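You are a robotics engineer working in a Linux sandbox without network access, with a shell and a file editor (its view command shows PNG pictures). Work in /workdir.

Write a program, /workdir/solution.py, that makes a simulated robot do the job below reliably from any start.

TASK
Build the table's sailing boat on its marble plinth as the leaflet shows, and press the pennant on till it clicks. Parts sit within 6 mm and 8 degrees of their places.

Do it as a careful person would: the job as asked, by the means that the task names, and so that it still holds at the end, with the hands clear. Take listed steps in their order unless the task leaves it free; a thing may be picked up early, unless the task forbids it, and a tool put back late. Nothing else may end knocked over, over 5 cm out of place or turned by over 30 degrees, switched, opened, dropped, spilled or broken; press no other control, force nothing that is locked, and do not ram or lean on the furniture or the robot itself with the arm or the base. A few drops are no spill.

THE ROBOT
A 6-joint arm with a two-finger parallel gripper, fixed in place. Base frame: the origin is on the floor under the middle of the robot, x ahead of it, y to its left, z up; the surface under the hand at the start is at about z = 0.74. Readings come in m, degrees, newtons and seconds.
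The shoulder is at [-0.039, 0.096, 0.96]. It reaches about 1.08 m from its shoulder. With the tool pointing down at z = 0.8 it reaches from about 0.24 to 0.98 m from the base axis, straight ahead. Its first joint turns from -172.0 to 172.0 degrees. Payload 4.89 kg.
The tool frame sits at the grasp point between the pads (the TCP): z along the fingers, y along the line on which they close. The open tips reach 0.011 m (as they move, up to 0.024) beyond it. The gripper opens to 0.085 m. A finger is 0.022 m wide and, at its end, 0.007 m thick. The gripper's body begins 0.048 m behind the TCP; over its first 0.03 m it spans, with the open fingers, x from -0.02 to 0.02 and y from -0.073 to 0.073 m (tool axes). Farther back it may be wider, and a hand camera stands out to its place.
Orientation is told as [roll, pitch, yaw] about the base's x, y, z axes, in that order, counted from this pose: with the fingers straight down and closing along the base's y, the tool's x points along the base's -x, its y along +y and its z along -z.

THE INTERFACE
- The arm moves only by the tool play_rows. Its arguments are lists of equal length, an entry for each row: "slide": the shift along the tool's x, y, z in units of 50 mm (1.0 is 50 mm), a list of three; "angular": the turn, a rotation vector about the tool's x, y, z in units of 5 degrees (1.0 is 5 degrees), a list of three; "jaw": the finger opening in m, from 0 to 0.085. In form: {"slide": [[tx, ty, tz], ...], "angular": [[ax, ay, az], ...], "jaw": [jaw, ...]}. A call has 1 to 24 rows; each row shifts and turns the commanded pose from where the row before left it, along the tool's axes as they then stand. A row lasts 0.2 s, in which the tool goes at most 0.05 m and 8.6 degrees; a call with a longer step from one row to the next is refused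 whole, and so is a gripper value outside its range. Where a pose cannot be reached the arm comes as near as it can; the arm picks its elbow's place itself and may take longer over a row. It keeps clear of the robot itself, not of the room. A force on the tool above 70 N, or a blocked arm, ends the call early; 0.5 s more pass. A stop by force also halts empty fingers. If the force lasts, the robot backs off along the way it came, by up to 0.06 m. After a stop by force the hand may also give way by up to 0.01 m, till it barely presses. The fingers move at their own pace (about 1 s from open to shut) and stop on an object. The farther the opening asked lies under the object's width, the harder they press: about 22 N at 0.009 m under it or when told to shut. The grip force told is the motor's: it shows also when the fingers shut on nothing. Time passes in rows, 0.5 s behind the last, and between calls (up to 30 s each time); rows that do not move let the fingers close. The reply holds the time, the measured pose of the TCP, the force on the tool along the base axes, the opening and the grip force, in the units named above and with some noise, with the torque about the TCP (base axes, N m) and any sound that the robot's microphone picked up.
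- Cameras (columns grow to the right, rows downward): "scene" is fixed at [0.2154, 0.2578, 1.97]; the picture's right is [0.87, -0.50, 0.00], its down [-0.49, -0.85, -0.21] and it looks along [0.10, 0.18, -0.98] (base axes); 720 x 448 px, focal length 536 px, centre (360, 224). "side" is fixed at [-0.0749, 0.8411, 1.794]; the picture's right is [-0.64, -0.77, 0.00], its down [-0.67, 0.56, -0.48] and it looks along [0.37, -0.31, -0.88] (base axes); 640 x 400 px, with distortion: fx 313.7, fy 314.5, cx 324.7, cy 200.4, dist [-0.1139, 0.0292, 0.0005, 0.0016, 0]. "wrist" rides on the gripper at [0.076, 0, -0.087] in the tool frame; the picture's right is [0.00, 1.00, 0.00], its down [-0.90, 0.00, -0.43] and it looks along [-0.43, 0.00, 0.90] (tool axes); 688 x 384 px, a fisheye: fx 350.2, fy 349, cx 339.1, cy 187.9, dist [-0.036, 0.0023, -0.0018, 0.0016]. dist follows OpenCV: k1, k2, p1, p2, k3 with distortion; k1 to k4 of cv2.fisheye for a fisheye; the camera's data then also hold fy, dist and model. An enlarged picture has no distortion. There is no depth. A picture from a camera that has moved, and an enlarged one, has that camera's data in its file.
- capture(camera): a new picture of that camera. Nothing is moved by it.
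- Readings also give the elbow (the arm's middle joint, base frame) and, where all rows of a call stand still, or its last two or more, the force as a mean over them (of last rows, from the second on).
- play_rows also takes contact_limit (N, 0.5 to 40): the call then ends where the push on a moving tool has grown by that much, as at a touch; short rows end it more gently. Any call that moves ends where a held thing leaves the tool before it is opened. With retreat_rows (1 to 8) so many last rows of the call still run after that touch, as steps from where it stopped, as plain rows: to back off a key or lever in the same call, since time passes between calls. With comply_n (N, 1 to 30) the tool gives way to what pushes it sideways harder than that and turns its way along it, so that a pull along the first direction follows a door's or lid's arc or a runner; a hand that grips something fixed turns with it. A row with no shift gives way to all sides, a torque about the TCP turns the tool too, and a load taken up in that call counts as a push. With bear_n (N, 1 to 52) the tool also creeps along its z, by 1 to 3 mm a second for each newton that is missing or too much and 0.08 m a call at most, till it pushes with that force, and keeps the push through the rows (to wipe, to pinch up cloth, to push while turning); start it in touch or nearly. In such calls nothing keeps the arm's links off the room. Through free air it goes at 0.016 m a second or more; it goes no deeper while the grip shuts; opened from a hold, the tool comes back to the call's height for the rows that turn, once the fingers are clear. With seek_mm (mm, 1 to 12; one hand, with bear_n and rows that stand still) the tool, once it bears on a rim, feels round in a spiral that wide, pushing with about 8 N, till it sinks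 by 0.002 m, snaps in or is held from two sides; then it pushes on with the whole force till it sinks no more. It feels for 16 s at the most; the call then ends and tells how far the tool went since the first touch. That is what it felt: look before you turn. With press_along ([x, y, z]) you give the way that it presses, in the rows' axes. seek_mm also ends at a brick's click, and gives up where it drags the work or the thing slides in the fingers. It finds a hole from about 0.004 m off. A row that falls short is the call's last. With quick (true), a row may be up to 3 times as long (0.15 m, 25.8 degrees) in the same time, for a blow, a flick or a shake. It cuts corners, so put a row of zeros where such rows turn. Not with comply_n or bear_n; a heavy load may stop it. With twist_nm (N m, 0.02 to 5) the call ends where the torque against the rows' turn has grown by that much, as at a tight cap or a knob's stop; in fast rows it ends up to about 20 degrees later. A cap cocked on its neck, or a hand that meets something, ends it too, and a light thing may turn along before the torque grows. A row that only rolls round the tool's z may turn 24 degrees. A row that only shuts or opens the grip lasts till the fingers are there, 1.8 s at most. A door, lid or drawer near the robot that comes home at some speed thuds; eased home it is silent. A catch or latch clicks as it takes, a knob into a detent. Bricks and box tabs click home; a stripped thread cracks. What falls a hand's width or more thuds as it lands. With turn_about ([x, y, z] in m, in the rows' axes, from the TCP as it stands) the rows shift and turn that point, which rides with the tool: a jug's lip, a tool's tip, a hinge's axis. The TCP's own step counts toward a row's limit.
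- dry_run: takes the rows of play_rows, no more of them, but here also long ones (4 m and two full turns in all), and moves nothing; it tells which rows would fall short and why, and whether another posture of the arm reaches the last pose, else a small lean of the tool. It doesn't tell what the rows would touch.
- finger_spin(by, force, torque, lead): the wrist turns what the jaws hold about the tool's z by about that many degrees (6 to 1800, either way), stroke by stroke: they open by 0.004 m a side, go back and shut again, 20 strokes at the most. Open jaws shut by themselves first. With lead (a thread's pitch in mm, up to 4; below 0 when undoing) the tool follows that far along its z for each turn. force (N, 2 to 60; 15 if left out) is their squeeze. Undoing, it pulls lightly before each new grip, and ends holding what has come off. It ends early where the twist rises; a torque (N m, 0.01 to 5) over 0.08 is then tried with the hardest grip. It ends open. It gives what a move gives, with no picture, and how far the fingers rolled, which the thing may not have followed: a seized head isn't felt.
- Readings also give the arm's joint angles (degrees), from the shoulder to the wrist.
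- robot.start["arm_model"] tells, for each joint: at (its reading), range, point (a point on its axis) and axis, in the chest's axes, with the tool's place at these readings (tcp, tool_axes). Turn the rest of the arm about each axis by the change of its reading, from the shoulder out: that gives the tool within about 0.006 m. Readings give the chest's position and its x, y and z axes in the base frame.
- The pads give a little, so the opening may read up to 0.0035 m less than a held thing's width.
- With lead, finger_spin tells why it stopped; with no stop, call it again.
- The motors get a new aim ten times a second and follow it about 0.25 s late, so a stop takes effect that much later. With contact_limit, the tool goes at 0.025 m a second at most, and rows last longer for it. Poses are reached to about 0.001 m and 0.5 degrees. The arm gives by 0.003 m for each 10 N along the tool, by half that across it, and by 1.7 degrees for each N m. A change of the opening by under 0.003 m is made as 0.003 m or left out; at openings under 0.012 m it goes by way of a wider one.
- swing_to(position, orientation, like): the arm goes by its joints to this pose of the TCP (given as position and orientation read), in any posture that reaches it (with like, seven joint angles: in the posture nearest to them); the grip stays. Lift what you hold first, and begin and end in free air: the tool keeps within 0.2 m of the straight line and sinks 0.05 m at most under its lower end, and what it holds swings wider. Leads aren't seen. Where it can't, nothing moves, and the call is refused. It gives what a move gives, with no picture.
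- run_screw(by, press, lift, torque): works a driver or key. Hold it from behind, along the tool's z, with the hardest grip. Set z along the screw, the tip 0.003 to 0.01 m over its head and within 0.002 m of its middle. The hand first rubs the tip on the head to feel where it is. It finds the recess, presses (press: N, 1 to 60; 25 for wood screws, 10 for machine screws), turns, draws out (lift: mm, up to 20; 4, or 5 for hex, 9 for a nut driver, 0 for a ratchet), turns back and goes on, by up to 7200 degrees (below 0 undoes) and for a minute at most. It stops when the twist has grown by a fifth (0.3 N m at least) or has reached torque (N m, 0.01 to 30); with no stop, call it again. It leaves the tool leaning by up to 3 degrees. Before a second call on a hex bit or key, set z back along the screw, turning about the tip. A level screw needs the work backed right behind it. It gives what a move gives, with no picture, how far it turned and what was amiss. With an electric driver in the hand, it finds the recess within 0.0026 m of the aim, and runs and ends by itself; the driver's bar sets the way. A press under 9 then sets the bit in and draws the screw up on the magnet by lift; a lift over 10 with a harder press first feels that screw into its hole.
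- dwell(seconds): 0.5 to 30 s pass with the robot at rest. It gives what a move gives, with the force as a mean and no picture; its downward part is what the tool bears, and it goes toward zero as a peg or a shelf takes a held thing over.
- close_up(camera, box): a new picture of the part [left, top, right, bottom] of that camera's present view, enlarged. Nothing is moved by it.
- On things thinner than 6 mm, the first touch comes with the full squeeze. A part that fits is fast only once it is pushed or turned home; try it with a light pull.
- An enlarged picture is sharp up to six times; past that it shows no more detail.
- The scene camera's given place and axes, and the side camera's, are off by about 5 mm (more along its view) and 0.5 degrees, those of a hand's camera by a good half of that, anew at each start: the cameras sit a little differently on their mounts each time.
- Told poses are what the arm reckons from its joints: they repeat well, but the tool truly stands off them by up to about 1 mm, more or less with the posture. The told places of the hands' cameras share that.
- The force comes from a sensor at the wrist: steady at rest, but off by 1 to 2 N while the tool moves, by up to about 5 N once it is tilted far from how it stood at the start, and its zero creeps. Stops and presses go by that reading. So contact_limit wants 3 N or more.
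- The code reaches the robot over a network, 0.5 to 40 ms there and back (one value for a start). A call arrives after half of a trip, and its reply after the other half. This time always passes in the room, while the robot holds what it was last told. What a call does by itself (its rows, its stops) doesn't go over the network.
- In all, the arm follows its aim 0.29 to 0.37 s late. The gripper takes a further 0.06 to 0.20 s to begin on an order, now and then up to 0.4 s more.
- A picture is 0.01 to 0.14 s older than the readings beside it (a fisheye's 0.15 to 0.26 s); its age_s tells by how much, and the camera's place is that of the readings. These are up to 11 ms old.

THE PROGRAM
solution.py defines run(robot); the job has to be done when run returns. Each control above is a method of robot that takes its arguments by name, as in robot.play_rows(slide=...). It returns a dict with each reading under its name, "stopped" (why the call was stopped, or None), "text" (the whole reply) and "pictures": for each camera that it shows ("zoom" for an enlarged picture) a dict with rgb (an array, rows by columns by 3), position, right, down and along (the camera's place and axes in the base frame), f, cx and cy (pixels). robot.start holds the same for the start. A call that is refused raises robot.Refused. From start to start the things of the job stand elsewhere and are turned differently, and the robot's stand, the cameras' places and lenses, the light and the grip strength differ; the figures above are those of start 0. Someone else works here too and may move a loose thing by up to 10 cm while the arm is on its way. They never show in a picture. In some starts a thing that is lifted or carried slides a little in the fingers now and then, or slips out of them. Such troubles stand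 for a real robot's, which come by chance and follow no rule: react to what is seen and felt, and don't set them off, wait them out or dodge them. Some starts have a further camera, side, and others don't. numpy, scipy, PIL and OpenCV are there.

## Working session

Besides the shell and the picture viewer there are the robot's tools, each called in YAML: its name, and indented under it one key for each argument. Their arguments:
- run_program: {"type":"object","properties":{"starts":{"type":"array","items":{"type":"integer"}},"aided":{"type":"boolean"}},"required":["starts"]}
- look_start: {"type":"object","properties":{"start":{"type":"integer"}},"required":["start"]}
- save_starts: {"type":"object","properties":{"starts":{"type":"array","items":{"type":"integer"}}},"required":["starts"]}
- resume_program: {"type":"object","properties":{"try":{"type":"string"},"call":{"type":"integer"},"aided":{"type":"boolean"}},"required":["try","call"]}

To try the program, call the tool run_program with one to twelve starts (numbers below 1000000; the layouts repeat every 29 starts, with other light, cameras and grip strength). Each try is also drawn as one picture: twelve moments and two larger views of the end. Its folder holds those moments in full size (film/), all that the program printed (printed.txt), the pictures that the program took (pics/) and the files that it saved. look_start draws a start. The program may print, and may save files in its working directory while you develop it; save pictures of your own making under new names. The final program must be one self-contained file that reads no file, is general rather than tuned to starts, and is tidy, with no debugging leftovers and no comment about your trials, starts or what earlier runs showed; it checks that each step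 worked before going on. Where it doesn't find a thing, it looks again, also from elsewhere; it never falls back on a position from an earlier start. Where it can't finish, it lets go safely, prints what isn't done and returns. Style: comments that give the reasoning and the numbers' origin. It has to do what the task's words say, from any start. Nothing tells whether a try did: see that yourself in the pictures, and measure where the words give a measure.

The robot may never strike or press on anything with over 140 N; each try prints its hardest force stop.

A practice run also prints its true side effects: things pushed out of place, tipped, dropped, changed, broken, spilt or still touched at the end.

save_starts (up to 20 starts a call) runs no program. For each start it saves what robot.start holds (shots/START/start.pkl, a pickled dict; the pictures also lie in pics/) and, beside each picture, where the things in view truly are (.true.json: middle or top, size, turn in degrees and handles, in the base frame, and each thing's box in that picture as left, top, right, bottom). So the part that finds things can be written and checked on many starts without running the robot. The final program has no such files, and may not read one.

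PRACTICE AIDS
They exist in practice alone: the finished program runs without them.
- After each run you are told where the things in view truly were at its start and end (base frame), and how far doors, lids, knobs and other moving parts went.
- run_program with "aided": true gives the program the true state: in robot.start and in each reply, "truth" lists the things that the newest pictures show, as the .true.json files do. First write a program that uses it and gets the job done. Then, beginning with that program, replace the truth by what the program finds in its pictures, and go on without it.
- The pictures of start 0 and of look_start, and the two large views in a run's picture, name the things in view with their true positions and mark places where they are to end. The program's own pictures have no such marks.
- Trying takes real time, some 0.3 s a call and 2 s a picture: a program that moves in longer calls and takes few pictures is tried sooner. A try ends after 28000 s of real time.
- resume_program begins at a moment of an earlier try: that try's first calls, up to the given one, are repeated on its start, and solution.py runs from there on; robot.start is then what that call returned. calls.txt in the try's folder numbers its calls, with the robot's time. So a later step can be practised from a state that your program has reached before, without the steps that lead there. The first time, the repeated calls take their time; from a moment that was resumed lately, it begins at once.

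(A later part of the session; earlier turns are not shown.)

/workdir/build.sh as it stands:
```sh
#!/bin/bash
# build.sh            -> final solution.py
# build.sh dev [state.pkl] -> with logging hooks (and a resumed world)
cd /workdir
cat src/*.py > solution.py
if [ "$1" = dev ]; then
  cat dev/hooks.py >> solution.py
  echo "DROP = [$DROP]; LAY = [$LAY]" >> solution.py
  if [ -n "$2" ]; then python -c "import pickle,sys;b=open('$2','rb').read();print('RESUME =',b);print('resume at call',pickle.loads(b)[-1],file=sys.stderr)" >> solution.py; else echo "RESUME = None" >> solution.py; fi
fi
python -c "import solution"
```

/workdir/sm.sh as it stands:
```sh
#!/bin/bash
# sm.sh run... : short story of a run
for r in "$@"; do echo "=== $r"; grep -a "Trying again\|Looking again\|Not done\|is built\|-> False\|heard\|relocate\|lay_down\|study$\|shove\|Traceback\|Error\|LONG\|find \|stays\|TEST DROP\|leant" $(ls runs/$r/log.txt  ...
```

```bash
cd /workdir; cat src/80_builder.py
```

```text
# --------------------------------------------------------------------------- building

PADS = pose((0, 0, 0.012))        # about where the pads bear on a part, in the tool frame
ROLLING = ("lifebuoy", "mizzen", "main sail", "pennant")
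HOVER = 0.01                      # how far a part stays over its peg or hole till it is lowered
# Where to try, in mm, if a part lands on the rim. A chamfer takes up about 1.2 mm.
NUDGES = [[(0, 0, 0), *[radius * turn("z", yaw)[:3, 0] for yaw in range(first, 360, step)]]
          for radius, first, step in ((1.3, 0, 90), (1.5, 45, 90), (2.6, 0, 45))]


class Builder:
    """Takes the parts and puts them in their places, looking before and after each move."""

    def __init__(self, robot):
        self.arm, self.world = Arm(robot), World()
        self.eyes = Eyes(self.arm, self.world)
        self.scout = Scout(self.eyes)
        self.target = None        # the berth that the held part is going to
        self.pinch = None         # the hold in which it was picked
        self.unladen = None       # the force on the tool just before a grip
        self.failed_holds = {name: [] for name in STEPS}
        self.shoves = []          # the tool's poses at the start of each push so far

    def carry_to(self, tool):
        self.arm.go(Room(self.world.bodies()), tool)

    def pick(self, name, aboard):
        """Takes a part in a hold that suits its next berth, and lifts it clear."""
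        arm, world = self.arm, self.world
        if world.family(name) != [name]:
            raise Hopeless(f"the {name} is out of place, with other parts on it")
        planner, source = Planner(world, name, self.failed_holds[name]), world.berth_now(name)
        push = planner.roll(source.offset)
        route = None if push else planner.route(source, STEPS[name] if aboard else planner.holes())
        if route is None:
            if not world.berths[name] and (push := push or planner.shove(self.shoves)):
                self.shove(name, push)
            self.scout.relocate(name)
            raise Trouble(f"no hold suited the {name} as it lay")
        index, self.target = route
        hold, width = planner.tools[index], planner.widths[index]
        opening = planner.visit(source, hold, width)[1]
        self.failed_holds[name].append(hold)
        arm.go(Room(world.bodies()), source.offset @ hold @ BACK, opening)

        # Someone may have moved the part while the arm was on its way.
        picture = self.eyes.close_up(apply(source.offset, SHAPES[name].cloud))
        if self.scout.refit(name, [picture]).doubt > MUCH_DOUBT:
            self.scout.relocate(name)
            raise Trouble(f"the {name} was not as it had been seen")
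        source = world.berth_now(name)
        if not Planner(world, name).serves(source, hold, width):
            raise Trouble(f"the {name} needs another hold")

        mishap = self.grasp(source.offset @ hold, width) or self.lift(name, source.entry + 0.02)
        if mishap:
            self.let_go(opening)
            self.scout.relocate(name)
            raise Trouble(f"{mishap} at the {name}")
        self.failed_holds[name].pop()
        arm.part, arm.hold, self.pinch = name, hold, hold
        world.forget(name)

    def shove(self, name, tools):
        """Pushes a loose part along with shut fingers, ready to stop if it jams."""
        arm, world = self.arm, self.world
        self.shoves.append(tools[0])
        arm.go(Room(world.bodies()), tools[0] @ BACK, 0)
        if not arm.straight(tools[0], 0.003, contact_limit=4):
            arm.play(tools[1:], contact_limit=5)
            gone = (arm.tool - tools[0])[:3, 3] * (1, 1, 0)
            world.set(name, shifted(world.places[name], 0.75 * gone))
            arm.slide(-0.2 * gone)
        arm.straight(arm.aim @ BACK, 0.008)

    def grasp(self, tool, width):
        """Brings the fingers round a part, ready to stop at a touch. Returns any mishap."""
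        arm = self.arm
        arm.reach(tool @ BACK, 0.02, 0.001)
        stopped = (arm.straight(tool @ pose((0, 0, -0.012)), 0.005, contact_limit=5)
                   or arm.straight(tool, 0.002, contact_limit=5))
        if not stopped:
            arm.reach(tool)
        elif difference(arm.tool, tool)[0] < 0.003:       # the tips have brushed the table
            arm.slide(0.001 * UP)
        else:
            return "the fingers met something"
        self.unladen = arm.feel()
        arm.grip(0)
        return "the grip failed" if abs(arm.width - width) > 0.0045 else None     # pads give 3.5 mm

    def lift(self, name, height):
        """Lifts what is gripped, and weighs it on the way. Returns any mishap."""
        # The hull weighs 2.4 N and the other parts under 0.6 N. A tenon that jams would take its
        # block along, which takes 2.5 N to tip.
        arm, most = self.arm, 2.1 if self.world.berths[name] and name != "hull" else 4.5
        down, width = arm.aim, arm.width
        for rise in (0.008, height):
            stopped = arm.straight(shifted(down, rise * UP), 0.004)
            if arm.width < max(EMPTY, width - 0.005):
                return "the fingers slipped off"
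            if stopped or (self.unladen - arm.feel())[2] > most:
                arm.straight(down, 0.002, contact_limit=8)
                return "something stuck"
        return None

    def let_go(self, opening):
        """Opens the fingers and draws them back along the way that they came."""
        self.arm.grip(opening)
        self.arm.part = None
        self.arm.straight(self.arm.aim @ BACK, 0.008)

    def squared_hold(self):
        """The hold without the tilts and shifts that flat pads do not allow: these are errors."""
        pinch, hold = self.pinch, self.arm.hold
        if self.arm.part in ROLLING:
            roll = heading(hold @ turn("z", 90)) - heading(pinch @ turn("z", 90))
            pinch = turn("z", roll) @ pinch
        slide = as_step(inverse(pinch @ PADS) @ hold @ PADS) * (1, 0, 1, 0, 1, 0)
        return pinch @ PADS @ nudge(slide) @ inverse(PADS)

    def fit_in_hand(self, pictures, spread, width, slides=(np.eye(4),)):
        """Fits the held part, starting from its hold with each of some slides between the pads."""
        arm, name, pads = self.arm, self.arm.part, self.arm.tool @ PADS

        def fits(places):
            for place in places:
                yield fit(pictures, SHAPES[name], place, spread, self.world.bodies(), width, pads)

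        square = inverse(self.squared_hold() @ PADS)
        first, *others = [pads @ slide @ square for slide in slides]
        best = best_of(fits([first, arm.held_place, *others]), 0.5)
        # A round part rolls between the pads, and a fit may then take one face of its thin sail or
        # flag for the other.
        rolled = [best.place @ turn("z", side * roll)
                  for roll in (3, 7, 13, 22, 35) for side in (-1, 1)]
        return best_of(chain([best], fits(rolled if name in ROLLING else [])), 0.5)

    def hover_pose(self):
        seated = self.world.place_of(self.target) @ self.arm.hold
        return shifted(seated, (self.target.entry + HOVER) * UP)

    def take_aim(self, most_doubt):
        """Looks at the part and its berth in one picture, so that the arm's errors cancel.

        Returns whether both are about as they were thought to be.
        """
        arm, world, carrier = self.arm, self.world, self.target.carrier
        mouth = apply(world.place_of(self.target), SHAPES[arm.part].cloud)
        if carrier:
            points = apply(world.places[carrier], SHAPES[carrier].cloud)
            mouth = points[cKDTree(mouth).query(points)[0] < 0.008]
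        picture = self.eyes.view_berth(self.hover_pose(), mouth, carrier)

        # As the pads close, a part may turn a little between them, and a round one may roll.
        held = self.fit_in_hand([picture], spreads((1, 0.5, 1), (3, 1.5, 5)), 0.004)
        pads = arm.tool @ PADS
        x, _, z, _, swing, _ = as_step(inverse(pads) @ held.place @ inverse(arm.held_place) @ pads)
        if held.doubt > most_doubt or np.hypot(x, z) > 0.0018 or abs(np.degrees(swing)) > 2.5:
            return False
        arm.hold = inverse(held.place) @ arm.tool
        if not carrier:
            return True

        place, rocks = world.places[carrier], carrier in WITH_TENON
        spread = spreads(1.5, 0.7 if rocks else (0.05, 0.05, 0.2))
        others = [*world.bodies([carrier]), *arm.carried(arm.tool)]
        seen = fit([picture], SHAPES[carrier], place, spread, others, 0.005,
                   place if rocks else None)
        if seen.support < GOOD_FIT and seen.doubt > most_doubt + 0.25:
            self.scout.relocate(carrier)
            return False
        world.set(carrier, seen.place)
        return True

    def study(self):
        """Finds how the part has slid in the fingers, and a berth that suits the new hold."""
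        arm = self.arm
        slides = [pose((x, 0, z)) @ turn("y", swing)
                  for swing in (0, -8, 8, -18, 18, -32, 32, -55, 55)
                  for x, z in ((0, 0), (0, 0.008), (-0.008, 0.003), (0.008, 0.003))]
        spread = spreads((4, 0.5, 4), (3, 6, 6))
        for _ in range(3):
            best = self.fit_in_hand(self.eyes.view_held(), spread, 0.008, slides)
            if best.sound:
                break
        else:
            return False
        arm.hold = inverse(best.place) @ arm.tool
        planner = Planner(self.world, arm.part)
        if not planner.serves(self.target, arm.hold, arm.width):
            self.target = planner.fallback(arm.hold, arm.width)
        return self.target is not None

    def lower(self, nudges):
        """Lowers the part by feel. Returns whether it is down; if not, it is drawn out again."""
        arm, berth = self.arm, self.target
        place = self.world.place_of(berth)
        spare = Planner(self.world, arm.part).tip_height(berth, arm.hold, arm.width)
        # It goes a little past its place, to be sure of touching; 2 N on the stern rock the hull.
        lowest = max(-0.002 if berth.carrier else -0.004, 0.0007 - spare)
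        stages = [(place, berth.entry, lowest)]
        if berth in STEPS["main sail"]:       # the cabin's hole may lie 2 mm off the deck's
            cabin, deck = pose(self.world.places["cabin"][:3, 3], place[:3, :3]), TENON / 1000
            stages = [(cabin, berth.entry, deck + 0.004), (place, deck, lowest)]
        self.carry_to(self.hover_pose())
        if all(self.enter(*stage, nudges) for stage in stages):
            return True
        height = (arm.tool - place @ arm.hold)[:3, 3] @ place[:3, 2]
        arm.slide((berth.entry + HOVER - height) * place[:3, 2], 0.002)
        return False

    def enter(self, place, rim, lowest, nudges):
        """Takes the held part past a rim and down to `lowest`; both are heights over its place."""
        arm = self.arm
        axis, seated = place[:3, 2] if rim else UP, place @ arm.hold
        foot = apply(inverse(arm.hold), SHAPES[arm.part].low * UP)

        def height():
            return (arm.tool - seated)[:3, 3] @ axis

        for aside in nudges:
            above = shifted(seated, place[:3, :3] @ aside / 1000 + (rim + 0.003) * axis)
            if arm.straight(above, 0.002, contact_limit=5):       # it has slid down in the fingers
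                return not rim
            arm.reach(above, 0.004, point=foot)
            # A stop comes 0.25 s late, so 1 mm rows add some 3 N to the limit. The second,
            # firmer push lets a chamfer bend the arm the rest of the way aside.
            for limit in (4, 7):
                arm.slide((lowest - height()) * axis, 0.001, contact_limit=limit)
                arm.check_held()
                if height() < max(lowest, 0) + 0.002 or not rim:
                    return True
            if height() < rim - 0.004:        # in the hole: either nearly down, or askew
                return height() < min(0.007, rim / 3)
            arm.slide((rim + 0.003 - height()) * axis, 0.002)
        return False

    def put(self):
        """Brings the held part to its berth, or to another if it has slid far in the fingers."""
        self.arm.check_held()
        patterns = list(NUDGES)
        for attempt in range(7):
            if not patterns or (attempt > 0 and not self.study()):
                break
            # A part that has just been studied is trusted more: the hand may see little of it.
            most_doubt = 0.5 + 0.1 * attempt if attempt else 0.35
            if self.take_aim(most_doubt) and self.lower(patterns.pop(0)):
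                return self.release()
        return self.lay_down()

    def release(self):
        """Lets go of a part at its berth, and looks how it has come to stand."""
        arm, name = self.arm, self.arm.part
        opening = Planner(self.world, name).visit(self.target, arm.hold, arm.width)[1]
        self.let_go(opening or openings(arm.width)[1])
        self.world.settle(name, self.target)
        self.scout.confirm(name)

    def lay_down(self):
        """Lays a part whose hold is unknown or useless on a free spot, by feel.

        The hand leans so that the part has least to fall: a mast that topples jumps far.
        """
        arm, name, room = self.arm, self.arm.part, Room(self.world.bodies())
        spot, opening, load = self.world.free_spot(name), OPEN, arm.load
        depth = 0.02 + SHAPES[name].radius / 2        # the part may hang lower than is thought
        options = []
        for yaw, lean in product(range(0, 360, 30), (0, -30, 30, -55, 55)):
            tool = turn("z", yaw) @ turn("y", 180 + lean)
            points = apply(tool, load)
            fall = points[:, 2].mean() - min(points[:, 2].min(), box_heights(tool, 0).min() - 0.003)
            options.append((20 * fall, shifted(tool, spot - points.mean(0) + (fall + depth) * UP)))

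        def blocked(tool, _):
            joints = joints_for(shifted(tool, -depth * UP))
            return 0 if joints is not None and room.gap(joints, OPEN) > 0.002 else np.inf

        try:
            self.eyes.move(options, blocked, 0.012)
        except Trouble:
            if not arm.part:
                raise
            # It is hemmed in where it was picked, so it goes back there.
            spot, opening = self.world.ground(arm.held_place[:3, 3]), openings(arm.width)[1]
            depth = box_heights(arm.aim, arm.width).min() - TABLE - 0.002
        arm.slide(-depth * UP, 0.002, contact_limit=3.5)
        self.let_go(opening)
        if not self.scout.identify(name, pose(spot) @ RESTS[name][0]):
            self.world.forget(name)

    def build(self, name, aboard=True):
        """Does or undoes a step of the leaflet, looking again and trying anew after a mishap."""
        setbacks = 0      # how often the part has been held up since it was picked
        for _ in range(16):
            try:
                if setbacks > 1 and self.arm.part:
                    self.lay_down()
                if not self.arm.part and name not in self.world.places:
                    self.scout.find(name)
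                if not self.arm.part and self.world.seated(name) == aboard:
                    return
                self.scout.refresh()
                if not self.arm.part:
                    setbacks = 0
                    if aboard:
                        self.prepare(name)
                    self.pick(name, aboard)
                self.put()
            except Trouble as trouble:
                setbacks += 1
                print(f"Trying again, as {trouble}.")
        raise Hopeless(f"the {name} would not go in its place")

    def prepare(self, name):
        """Makes sure of the earlier parts that a step shuts in, or that it depends on."""
        if name == "jib":         # once it stands, the hand cannot get at these any more
            self.check("cabin")
            self.check("lifebuoy")
        if name == "main sail":       # its mast must find the cabin's hole; it then lines it up
            self.scout.confirm("cabin")
            if not self.world.seated("cabin", 0.006, 8):      # doing the jib anew sees to that
                self.build("jib", aboard=False)
                self.build("jib")

    def check(self, name, *tolerances):
        """Looks at an earlier step's part again, and puts it right if it has been disturbed."""
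        self.scout.confirm(name)
        if not self.world.seated(name, *tolerances):
            self.build(name)

    def press_pennant(self):
        """Pushes the pennant with the shut fingertips. Returns whether it has clicked."""
        arm = self.arm
        top = self.world.places["pennant"] @ pose((0, 0, SHAPES["pennant"].high[2]))
        above = top @ turn("x", 180) @ pose((0, 0, -0.02 - finger_reach(0)))
        options = [(0, above @ turn("z", yaw)) for yaw in range(0, 360, 30)]
        self.eyes.move(options, lambda *_: 0, 0.003)
        arm.grip(0)
        start, free = arm.aim, arm.feel()
        arm.straight(start @ pose((0, 0, 0.028)), 0.001, contact_limit=4)
        # Each step adds about 4 N, and push fits go home under 30 N at most.
        for _ in range(16):
            if arm.clicked or (arm.feel() - free)[2] > 34:
                break
            arm.straight(arm.aim @ pose((0, 0, 0.0015)), 0.001)
        arm.straight(start, 0.003)
        return arm.clicked

    def survey(self):
        for aside in 2 * self.eyes.aside_poses():
            try:
                return self.scout.survey(aside)
            except Trouble as trouble:
                print(f"Looking again, as {trouble}.")
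        raise Hopeless("the kit cannot be made out")

    def work(self):
        self.survey()
        for name in STEPS:
            self.arm.clicked = False
            self.build(name)
        for _ in range(3):
            if self.arm.clicked or self.press_pennant():
                break
            self.check("pennant")
        else:
            raise Hopeless("the pennant does not click")
        for name in STEPS:        # the finished boat is only touched if a part is near the limits
            self.check(name, 0.005, 7)

    def retire(self):
        """Lays down whatever is still held, and takes the hand away from the boat."""
        try:
            if self.arm.part:
                self.lay_down()
            floor = TABLE if len(self.world.places) > len(STEPS) else SKY
            self.arm.go(Room(self.world.bodies(), floor), self.eyes.aside_poses()[0])
        except (Trouble, self.arm.robot.Refused) as reason:
            print(f"The arm stays where it is, as {reason}.")


def run(robot):
    builder = Builder(robot)
    try:
        builder.work()
        print("The boat is built, and its pennant has clicked.")
    except Exception as reason:       # whatever has gone wrong, the hand has to let go safely
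        missing = [name for name in STEPS if not builder.world.seated(name)]
        print(f"Not done, as {reason}. Not in place: {', '.join(missing) or 'nothing'}.")
    builder.retire()
```

resume_program:
  try: "runs/049_start146"
  call: 575
  aided: true

```text
start 146: the program ran to its end; ended at 1337 s after 265 calls; force stops 0; side effects: none; picture: runs/051_start146/film.png
truly, at the start (base frame, m): boat hull middle [0.595, 0.483, 0.771], turned -43.0 degrees; blue cabin middle [0.818, 0.195, 0.75], turned -177.0 degrees; red lifebuoy middle [0.307, 0.844, 0.745], turned 47.0 degrees; steering wheel middle [0.354, 0.399, 0.748], turned 8.0 degrees; boat rudder middle [0.636, 0.54, 0.746], turned -39.0 degrees; blue mizzen sail middle [0.359, 0.635, 0.816], turned -32.0 degrees; orange jib sail middle [0.666, 0.212, 0.83], turned -53.0 degrees; white main sail middle [0.379, 0.706, 0.846], turned -32.0 degrees; red pennant middle [0.63, 0.143, 0.781], turned -53.0 degrees; fittings block middle [0.633, 0.198, 0.76], turned -53.0 degrees; marble plinth middle [0.499, 0.428, 0.763], turned -45.0 degrees
truly, at the end (base frame, m): boat hull middle [0.506, 0.421, 0.801], turned -45.0 degrees; blue cabin middle [0.501, 0.426, 0.826], turned -45.0 degrees; red lifebuoy middle [0.555, 0.37, 0.822], turned -134.0 degrees; steering wheel middle [0.455, 0.471, 0.825], turned -45.0 degrees; boat rudder middle [0.389, 0.536, 0.81], turned -45.0 degrees; blue mizzen sail middle [0.413, 0.515, 0.861], turned -45.0 degrees; orange jib sail middle [0.564, 0.365, 0.876], turned -45.0 degrees; white main sail middle [0.481, 0.446, 0.892], turned -45.0 degrees; red pennant middle [0.5, 0.427, 0.991], turned -45.0 degrees
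The boat is built, and its pennant has clicked.
```

```bash
cd /workdir; ./sm.sh 051_start146 | tail -80; cat runs/051_start146/printed.txt | tail -20
```

```text
=== 051_start146
[572   950]  measure -> False
[572   950]  relocate cabin
[578   959]   measure -> False
[793  1269]  . 2  [ 511.4  417.6 1026.4] F [0.4, 0.9, 15.6] w 0.0 heard: snap
The boat is built, and its pennant has clicked.
The boat is built, and its pennant has clicked.
```

View /workdir/runs/051_start146/film.png

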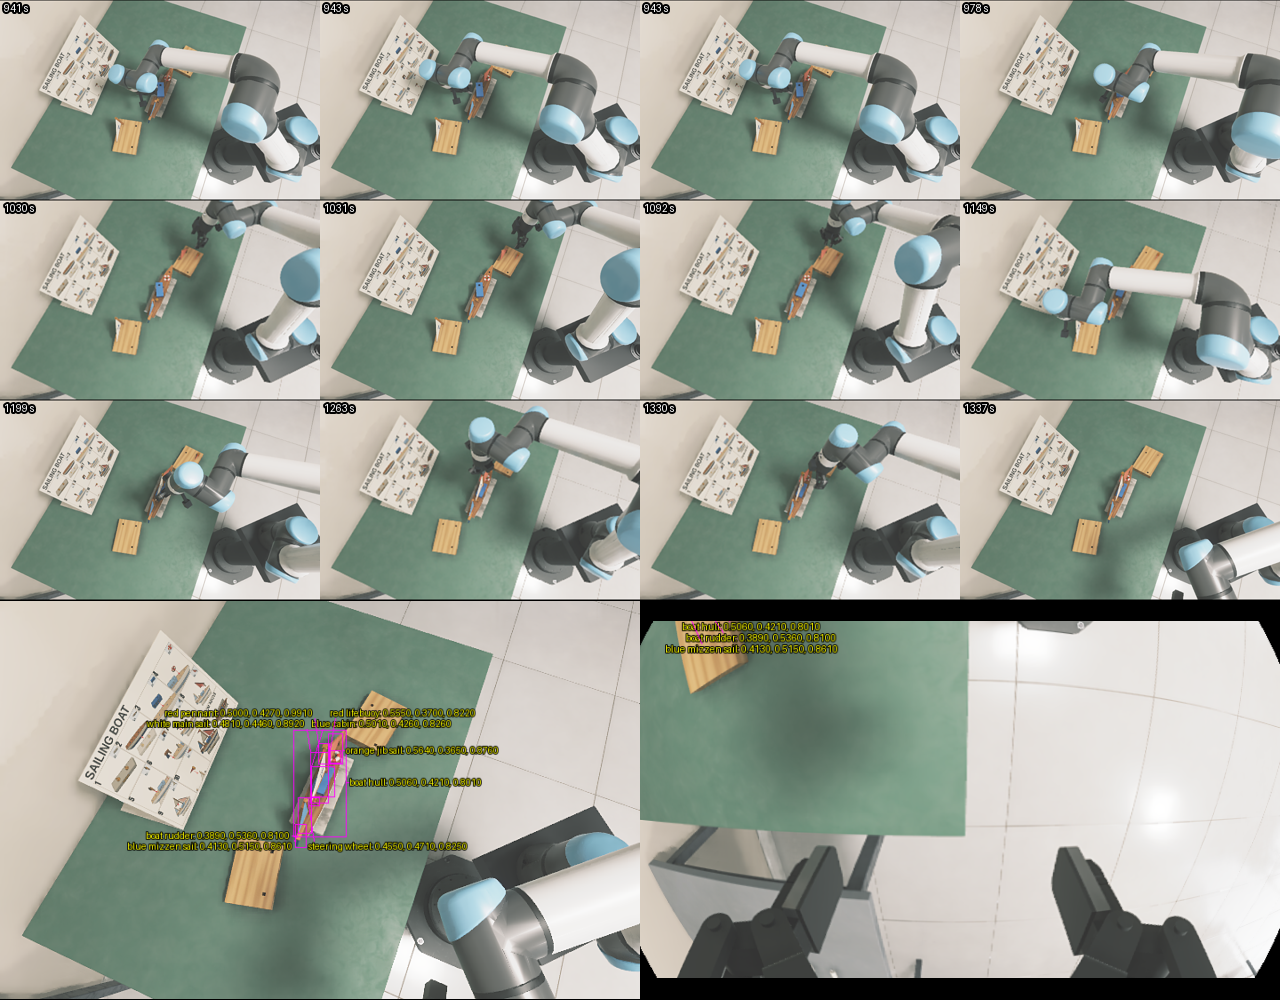

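```bash
cd /workdir; ./build.sh; awk 'length>100' solution.py; wc -l solution.py; grep -n -i "truth\|open(\|pickle\|_log\|RESUME" solution.py; cp solution.py /workdir/dev/solution_final_a.py; rm -rf src_bak_051; cp -r src src_bak_051; md5sum solution.py
```

```text
2733 solution.py
5c2f5c6de52ab353d7687d3aa04f376a  solution.py
```

run_program:
  starts: [20,21,22,23,24,25,26,27,28,148]

```text
start 20: the program ran to its end; ended at 845 s after 531 calls; force stops 0; side effects: none; picture: runs/052_start20/film.png
truly, at the start (base frame, m): boat hull middle [0.47, 0.541, 0.771], turned -46.0 degrees; blue cabin middle [0.383, 0.289, 0.75], turned 104.0 degrees; red lifebuoy middle [0.316, 0.847, 0.745], turned -151.0 degrees; steering wheel middle [0.025, 0.681, 0.748], turned 100.0 degrees; boat rudder middle [0.644, 0.366, 0.761], turned -80.0 degrees; blue mizzen sail middle [0.187, 0.626, 0.816], turned -45.0 degrees; orange jib sail middle [0.6, 0.221, 0.83], turned -40.0 degrees; white main sail middle [0.222, 0.69, 0.846], turned -45.0 degrees; red pennant middle [0.581, 0.145, 0.781], turned -40.0 degrees; sail block middle [0.191, 0.672, 0.755], turned -45.0 degrees; marble plinth middle [0.392, 0.463, 0.763], turned -45.0 degrees
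truly, at the end (base frame, m): boat hull middle [0.399, 0.456, 0.801], turned -45.0 degrees; blue cabin middle [0.394, 0.461, 0.826], turned -45.0 degrees; red lifebuoy middle [0.449, 0.407, 0.822], turned -135.0 degrees; steering wheel middle [0.35, 0.506, 0.825], turned -45.0 degrees; boat rudder middle [0.283, 0.573, 0.81], turned -45.0 degrees; blue mizzen sail middle [0.307, 0.55, 0.861], turned -45.0 degrees; orange jib sail middle [0.457, 0.4, 0.876], turned -45.0 degrees; white main sail middle [0.375, 0.481, 0.892], turned -45.0 degrees; red pennant middle [0.393, 0.462, 0.991], turned -45.0 degrees
Trying again, as the lifebuoy has slipped out of the fingers.
The boat is built, and its pennant has clicked.

start 21: the program ran to its end; ended at 824 s after 505 calls; force stops 0; side effects: none; picture: runs/052_start21/film.png
truly, at the start (base frame, m): boat hull middle [0.538, 0.63, 0.771], turned 141.0 degrees; blue cabin middle [0.723, 0.4, 0.75], turned 111.0 degrees; red lifebuoy middle [0.014, 0.803, 0.745], turned 145.0 degrees; steering wheel middle [0.233, 0.931, 0.748], turned 28.0 degrees; boat rudder middle [0.656, 0.131, 0.746], turned 48.0 degrees; blue mizzen sail middle [0.115, 0.655, 0.816], turned -42.0 degrees; orange jib sail middle [0.537, 0.321, 0.83], turned -39.0 degrees; white main sail middle [0.147, 0.72, 0.846], turned -42.0 degrees; red pennant middle [0.519, 0.245, 0.781], turned -39.0 degrees; fittings block middle [0.508, 0.299, 0.76], turned -39.0 degrees
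truly, at the end (base frame, m): boat hull middle [0.4, 0.527, 0.801], turned -45.0 degrees; blue cabin middle [0.395, 0.531, 0.826], turned -45.0 degrees; red lifebuoy middle [0.449, 0.477, 0.822], turned 136.0 degrees; steering wheel middle [0.35, 0.576, 0.825], turned -45.0 degrees; boat rudder middle [0.283, 0.642, 0.81], turned -45.0 degrees; blue mizzen sail middle [0.307, 0.619, 0.861], turned -45.0 degrees; orange jib sail middle [0.457, 0.47, 0.876], turned -45.0 degrees; white main sail middle [0.376, 0.551, 0.892], turned -45.0 degrees; red pennant middle [0.395, 0.534, 0.991], turned -45.0 degrees
Trying again, as the wheel needs another hold.
The boat is built, and its pennant has clicked.

start 22: the program ran to its end; ended at 1050 s after 639 calls; force stops 0; side effects: none; picture: runs/052_start22/film.png
truly, at the start (base frame, m): boat hull middle [0.507, 0.586, 0.771], turned 139.0 degrees; blue cabin middle [0.688, 0.008, 0.75], turned -74.0 degrees; red lifebuoy middle [0.163, 0.627, 0.745], turned -33.0 degrees; steering wheel middle [0.424, 0.339, 0.748], turned -6.0 degrees; boat rudder middle [0.862, 0.287, 0.746], turned -117.0 degrees; blue mizzen sail middle [0.309, 0.466, 0.816], turned -35.0 degrees; orange jib sail middle [0.711, 0.227, 0.83], turned -39.0 degrees; white main sail middle [0.333, 0.535, 0.846], turned -35.0 degrees; red pennant middle [0.693, 0.152, 0.781], turned -39.0 degrees; sail block middle [0.305, 0.511, 0.755], turned -35.0 degrees; marble plinth middle [0.534, 0.392, 0.763], turned -45.0 degrees
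truly, at the end (base frame, m): boat hull middle [0.541, 0.385, 0.801], turned -45.0 degrees; blue cabin middle [0.536, 0.39, 0.826], turned -45.0 degrees; red lifebuoy middle [0.591, 0.336, 0.822], turned 135.0 degrees; steering wheel middle [0.491, 0.435, 0.825], turned -45.0 degrees; boat rudder middle [0.424, 0.501, 0.81], turned -45.0 degrees; blue mizzen sail middle [0.447, 0.478, 0.861], turned -45.0 degrees; orange jib sail middle [0.598, 0.329, 0.876], turned -45.0 degrees; white main sail middle [0.517, 0.411, 0.892], turned -45.0 degrees; red pennant middle [0.537, 0.394, 0.991], turned -45.0 degrees
The boat is built, and its pennant has clicked.

start 23: the program ran to its end; ended at 793 s after 509 calls; force stops 0; side effects: none; picture: runs/052_start23/film.png
truly, at the start (base frame, m): boat hull middle [0.647, 0.591, 0.771], turned 136.0 degrees; blue cabin middle [0.679, 0.092, 0.75], turned 165.0 degrees; red lifebuoy middle [0.277, 0.822, 0.745], turned -71.0 degrees; steering wheel middle [0.125, 0.499, 0.748], turned -110.0 degrees; boat rudder middle [0.598, 0.401, 0.746], turned 72.0 degrees; blue mizzen sail middle [0.237, 0.651, 0.816], turned -47.0 degrees; orange jib sail middle [0.582, 0.255, 0.83], turned -22.0 degrees; white main sail middle [0.274, 0.713, 0.846], turned -47.0 degrees; red pennant middle [0.587, 0.178, 0.781], turned -22.0 degrees; fittings block middle [0.561, 0.226, 0.76], turned -22.0 degrees; marble plinth middle [0.428, 0.499, 0.763], turned -45.0 degrees
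truly, at the end (base frame, m): boat hull middle [0.435, 0.491, 0.801], turned -45.0 degrees; blue cabin middle [0.43, 0.497, 0.826], turned -45.0 degrees; red lifebuoy middle [0.485, 0.442, 0.822], turned -135.0 degrees; steering wheel middle [0.384, 0.541, 0.825], turned -45.0 degrees; boat rudder middle [0.319, 0.607, 0.81], turned -45.0 degrees; blue mizzen sail middle [0.341, 0.584, 0.861], turned -45.0 degrees; orange jib sail middle [0.492, 0.434, 0.876], turned -45.0 degrees; white main sail middle [0.41, 0.516, 0.892], turned -45.0 degrees; red pennant middle [0.429, 0.498, 0.991], turned -45.0 degrees
The boat is built, and its pennant has clicked.

start 24: the program ran to its end; ended at 851 s after 538 calls; force stops 0; side effects: none; picture: runs/052_start24/film.png
truly, at the start (base frame, m): boat hull middle [0.624, 0.457, 0.771], turned -43.0 degrees; blue cabin middle [0.692, 0.02, 0.75], turned -174.0 degrees; red lifebuoy middle [0.139, 0.752, 0.745], turned 60.0 degrees; steering wheel middle [0.42, 0.51, 0.748], turned 74.0 degrees; boat rudder middle [0.628, 0.6, 0.746], turned 67.0 degrees; blue mizzen sail middle [0.322, 0.579, 0.816], turned -12.0 degrees; orange jib sail middle [0.786, 0.181, 0.83], turned -60.0 degrees; white main sail middle [0.317, 0.652, 0.846], turned -12.0 degrees; red pennant middle [0.742, 0.116, 0.781], turned -60.0 degrees; fittings block middle [0.751, 0.171, 0.76], turned -60.0 degrees
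truly, at the end (base frame, m): boat hull middle [0.541, 0.385, 0.801], turned -45.0 degrees; blue cabin middle [0.536, 0.39, 0.826], turned -45.0 degrees; red lifebuoy middle [0.589, 0.335, 0.822], turned 134.0 degrees; steering wheel middle [0.491, 0.435, 0.825], turned -45.0 degrees; boat rudder middle [0.426, 0.502, 0.81], turned -45.0 degrees; blue mizzen sail middle [0.449, 0.478, 0.861], turned -45.0 degrees; orange jib sail middle [0.598, 0.328, 0.876], turned -45.0 degrees; white main sail middle [0.517, 0.41, 0.892], turned -45.0 degrees; red pennant middle [0.535, 0.391, 0.991], turned -45.0 degrees
The boat is built, and its pennant has clicked.

start 25: the program ran to its end; ended at 861 s after 547 calls; force stops 0; side effects: none; picture: runs/052_start25/film.png
truly, at the start (base frame, m): boat hull middle [0.541, 0.532, 0.771], turned -43.0 degrees; blue cabin middle [0.37, 0.242, 0.75], turned -5.0 degrees; red lifebuoy middle [0.245, 0.805, 0.745], turned -86.0 degrees; steering wheel middle [0.015, 0.711, 0.748], turned 36.0 degrees; boat rudder middle [0.836, 0.256, 0.746], turned -144.0 degrees; blue mizzen sail middle [0.231, 0.553, 0.816], turned -46.0 degrees; orange jib sail middle [0.663, 0.251, 0.83], turned -43.0 degrees; white main sail middle [0.268, 0.616, 0.846], turned -46.0 degrees; red pennant middle [0.64, 0.176, 0.781], turned -43.0 degrees; fittings block middle [0.632, 0.231, 0.76], turned -43.0 degrees; marble plinth middle [0.428, 0.428, 0.763], turned -45.0 degrees
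truly, at the end (base frame, m): boat hull middle [0.434, 0.421, 0.801], turned -45.0 degrees; blue cabin middle [0.429, 0.426, 0.826], turned -45.0 degrees; red lifebuoy middle [0.483, 0.372, 0.822], turned 46.0 degrees; steering wheel middle [0.385, 0.471, 0.825], turned -45.0 degrees; boat rudder middle [0.318, 0.537, 0.81], turned -45.0 degrees; blue mizzen sail middle [0.341, 0.514, 0.861], turned -45.0 degrees; orange jib sail middle [0.492, 0.364, 0.876], turned -45.0 degrees; white main sail middle [0.411, 0.446, 0.892], turned -45.0 degrees; red pennant middle [0.43, 0.428, 0.991], turned -45.0 degrees
Trying again, as the wheel needs another hold.
The boat is built, and its pennant has clicked.

start 26: the program ran to its end; ended at 1027 s after 671 calls; force stops 0; side effects: none; picture: runs/052_start26/film.png
truly, at the start (base frame, m): boat hull middle [0.461, 0.758, 0.771], turned -46.0 degrees; blue cabin middle [0.495, 0.208, 0.75], turned -4.0 degrees; red lifebuoy middle [0.108, 0.829, 0.745], turned 116.0 degrees; steering wheel middle [0.292, 0.935, 0.748], turned -85.0 degrees; boat rudder middle [0.705, 0.523, 0.746], turned 65.0 degrees; blue mizzen sail middle [0.271, 0.622, 0.816], turned -48.0 degrees; orange jib sail middle [0.735, 0.358, 0.83], turned -13.0 degrees; white main sail middle [0.309, 0.684, 0.846], turned -48.0 degrees; red pennant middle [0.753, 0.283, 0.781], turned -13.0 degrees; sail block middle [0.277, 0.667, 0.755], turned -48.0 degrees; marble plinth middle [0.499, 0.499, 0.763], turned -45.0 degrees
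truly, at the end (base frame, m): boat hull middle [0.506, 0.491, 0.801], turned -45.0 degrees; blue cabin middle [0.5, 0.496, 0.826], turned -45.0 degrees; red lifebuoy middle [0.555, 0.442, 0.822], turned -135.0 degrees; steering wheel middle [0.455, 0.541, 0.825], turned -45.0 degrees; boat rudder middle [0.389, 0.607, 0.81], turned -45.0 degrees; blue mizzen sail middle [0.412, 0.584, 0.861], turned -45.0 degrees; orange jib sail middle [0.563, 0.435, 0.876], turned -45.0 degrees; white main sail middle [0.481, 0.515, 0.892], turned -45.0 degrees; red pennant middle [0.499, 0.497, 0.991], turned -45.0 degrees
The boat is built, and its pennant has clicked.

start 27: the program ran to its end; ended at 1284 s after 602 calls; force stops 0; side effects: none; picture: runs/052_start27/film.png
truly, at the start (base frame, m): boat hull middle [0.676, -0.578, 0.771], turned -146.0 degrees; blue cabin middle [0.415, -0.852, 0.75], turned -155.0 degrees; red lifebuoy middle [0.54, -0.271, 0.745], turned 51.0 degrees; steering wheel middle [0.454, -0.337, 0.748], turned -133.0 degrees; boat rudder middle [0.323, -0.481, 0.746], turned -11.0 degrees; blue mizzen sail middle [0.586, -0.368, 0.816], turned -134.0 degrees; orange jib sail middle [0.2, -0.732, 0.83], turned -100.0 degrees; white main sail middle [0.65, -0.403, 0.846], turned -134.0 degrees; red pennant middle [0.125, -0.753, 0.781], turned -100.0 degrees; fittings block middle [0.167, -0.717, 0.76], turned -100.0 degrees; marble plinth middle [0.428, -0.569, 0.763], turned -135.0 degrees
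truly, at the end (base frame, m): boat hull middle [0.421, -0.576, 0.801], turned -135.0 degrees; blue cabin middle [0.425, -0.571, 0.826], turned -135.0 degrees; red lifebuoy middle [0.37, -0.626, 0.822], turned 45.0 degrees; steering wheel middle [0.47, -0.526, 0.825], turned -135.0 degrees; boat rudder middle [0.537, -0.46, 0.81], turned -135.0 degrees; blue mizzen sail middle [0.514, -0.483, 0.861], turned -135.0 degrees; orange jib sail middle [0.2, -0.732, 0.83], turned -100.0 degrees; white main sail middle [0.65, -0.403, 0.846], turned -134.0 degrees; red pennant middle [0.125, -0.753, 0.781], turned -100.0 degrees; fittings block middle [0.167, -0.717, 0.76], turned -100.0 degrees; marble plinth middle [0.428, -0.569, 0.763], turned -135.0 degrees
Trying again, as no hold suited the jib as it lay.
Trying again, as no hold suited the jib as it lay.
Trying again, as no hold suited the jib as it lay.
Trying again, as no hold suited the jib as it lay.
Trying again, as no hold suited the jib as it lay.
Trying again, as no hold suited the jib as it lay.
Trying again, as no hold suited the jib as it lay.
Trying again, as no hold suited the jib as it lay.
Trying again, as no hold suited the jib as it lay.
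Trying again, as no hold suited the jib as it lay.
Trying again, as no hold suited the jib as it lay.
Trying again, as no hold suited the jib as it lay.
Trying again, as no hold suited the jib as it lay.
Trying again, as no hold suited the jib as it lay.
Trying again, as no hold suited the jib as it lay.
Trying again, as no hold suited the jib as it lay.
Not done, as the jib would not go in its place. Not in place: jib, main sail, pennant.

start 28: the program ran to its end; ended at 868 s after 548 calls; force stops 0; side effects: none; picture: runs/052_start28/film.png
truly, at the start (base frame, m): boat hull middle [0.748, 0.167, 0.771], turned 92.0 degrees; blue cabin middle [0.48, -0.257, 0.75], turned 52.0 degrees; red lifebuoy middle [0.675, 0.587, 0.745], turned -34.0 degrees; steering wheel middle [0.489, 0.159, 0.748], turned -127.0 degrees; boat rudder middle [0.724, -0.057, 0.746], turned 3.0 degrees; blue mizzen sail middle [0.582, 0.376, 0.816], turned -77.0 degrees; orange jib sail middle [0.649, -0.212, 0.83], turned -98.0 degrees; white main sail middle [0.646, 0.41, 0.846], turned -77.0 degrees; red pennant middle [0.575, -0.236, 0.781], turned -98.0 degrees; fittings block middle [0.615, -0.198, 0.76], turned -98.0 degrees
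truly, at the end (base frame, m): boat hull middle [0.605, 0.09, 0.801], turned -90.0 degrees; blue cabin middle [0.605, 0.097, 0.826], turned -90.0 degrees; red lifebuoy middle [0.604, 0.021, 0.822], turned -1.0 degrees; steering wheel middle [0.605, 0.16, 0.825], turned -90.0 degrees; boat rudder middle [0.606, 0.254, 0.81], turned -90.0 degrees; blue mizzen sail middle [0.605, 0.221, 0.861], turned -90.0 degrees; orange jib sail middle [0.604, 0.009, 0.876], turned -90.0 degrees; white main sail middle [0.605, 0.124, 0.892], turned -90.0 degrees; red pennant middle [0.605, 0.098, 0.991], turned -90.0 degrees
The boat is built, and its pennant has clicked.

start 148: the program ran to its end; ended at 1013 s after 647 calls; force stops 0; side effects: none; picture: runs/052_start148/film.png
truly, at the start (base frame, m): boat hull middle [0.371, 0.826, 0.771], turned 24.0 degrees; blue cabin middle [0.803, 0.624, 0.75], turned -55.0 degrees; red lifebuoy middle [0.043, 0.718, 0.745], turned -152.0 degrees; steering wheel middle [0.174, 0.539, 0.771], turned 67.0 degrees; boat rudder middle [0.441, 0.551, 0.746], turned -42.0 degrees; blue mizzen sail middle [0.111, 0.512, 0.816], turned 1.0 degrees; orange jib sail middle [0.636, 0.614, 0.83], turned -1.0 degrees; white main sail middle [0.09, 0.582, 0.846], turned 1.0 degrees; red pennant middle [0.669, 0.543, 0.781], turned -1.0 degrees; fittings block middle [0.627, 0.579, 0.76], turned -1.0 degrees; marble plinth middle [0.35, 0.655, 0.763], turned 0.0 degrees
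truly, at the end (base frame, m): boat hull middle [0.36, 0.655, 0.801], turned 0.0 degrees; blue cabin middle [0.353, 0.655, 0.826], turned 1.0 degrees; red lifebuoy middle [0.43, 0.654, 0.822], turned -89.0 degrees; steering wheel middle [0.29, 0.654, 0.825], turned 0.0 degrees; boat rudder middle [0.196, 0.654, 0.81], turned 0.0 degrees; blue mizzen sail middle [0.229, 0.654, 0.861], turned 0.0 degrees; orange jib sail middle [0.441, 0.655, 0.876], turned 0.0 degrees; white main sail middle [0.326, 0.656, 0.892], turned 0.0 degrees; red pennant middle [0.352, 0.656, 0.991], turned 0.0 degrees
Trying again, as the rudder has slipped out of the fingers.
The boat is built, and its pennant has clicked.
```

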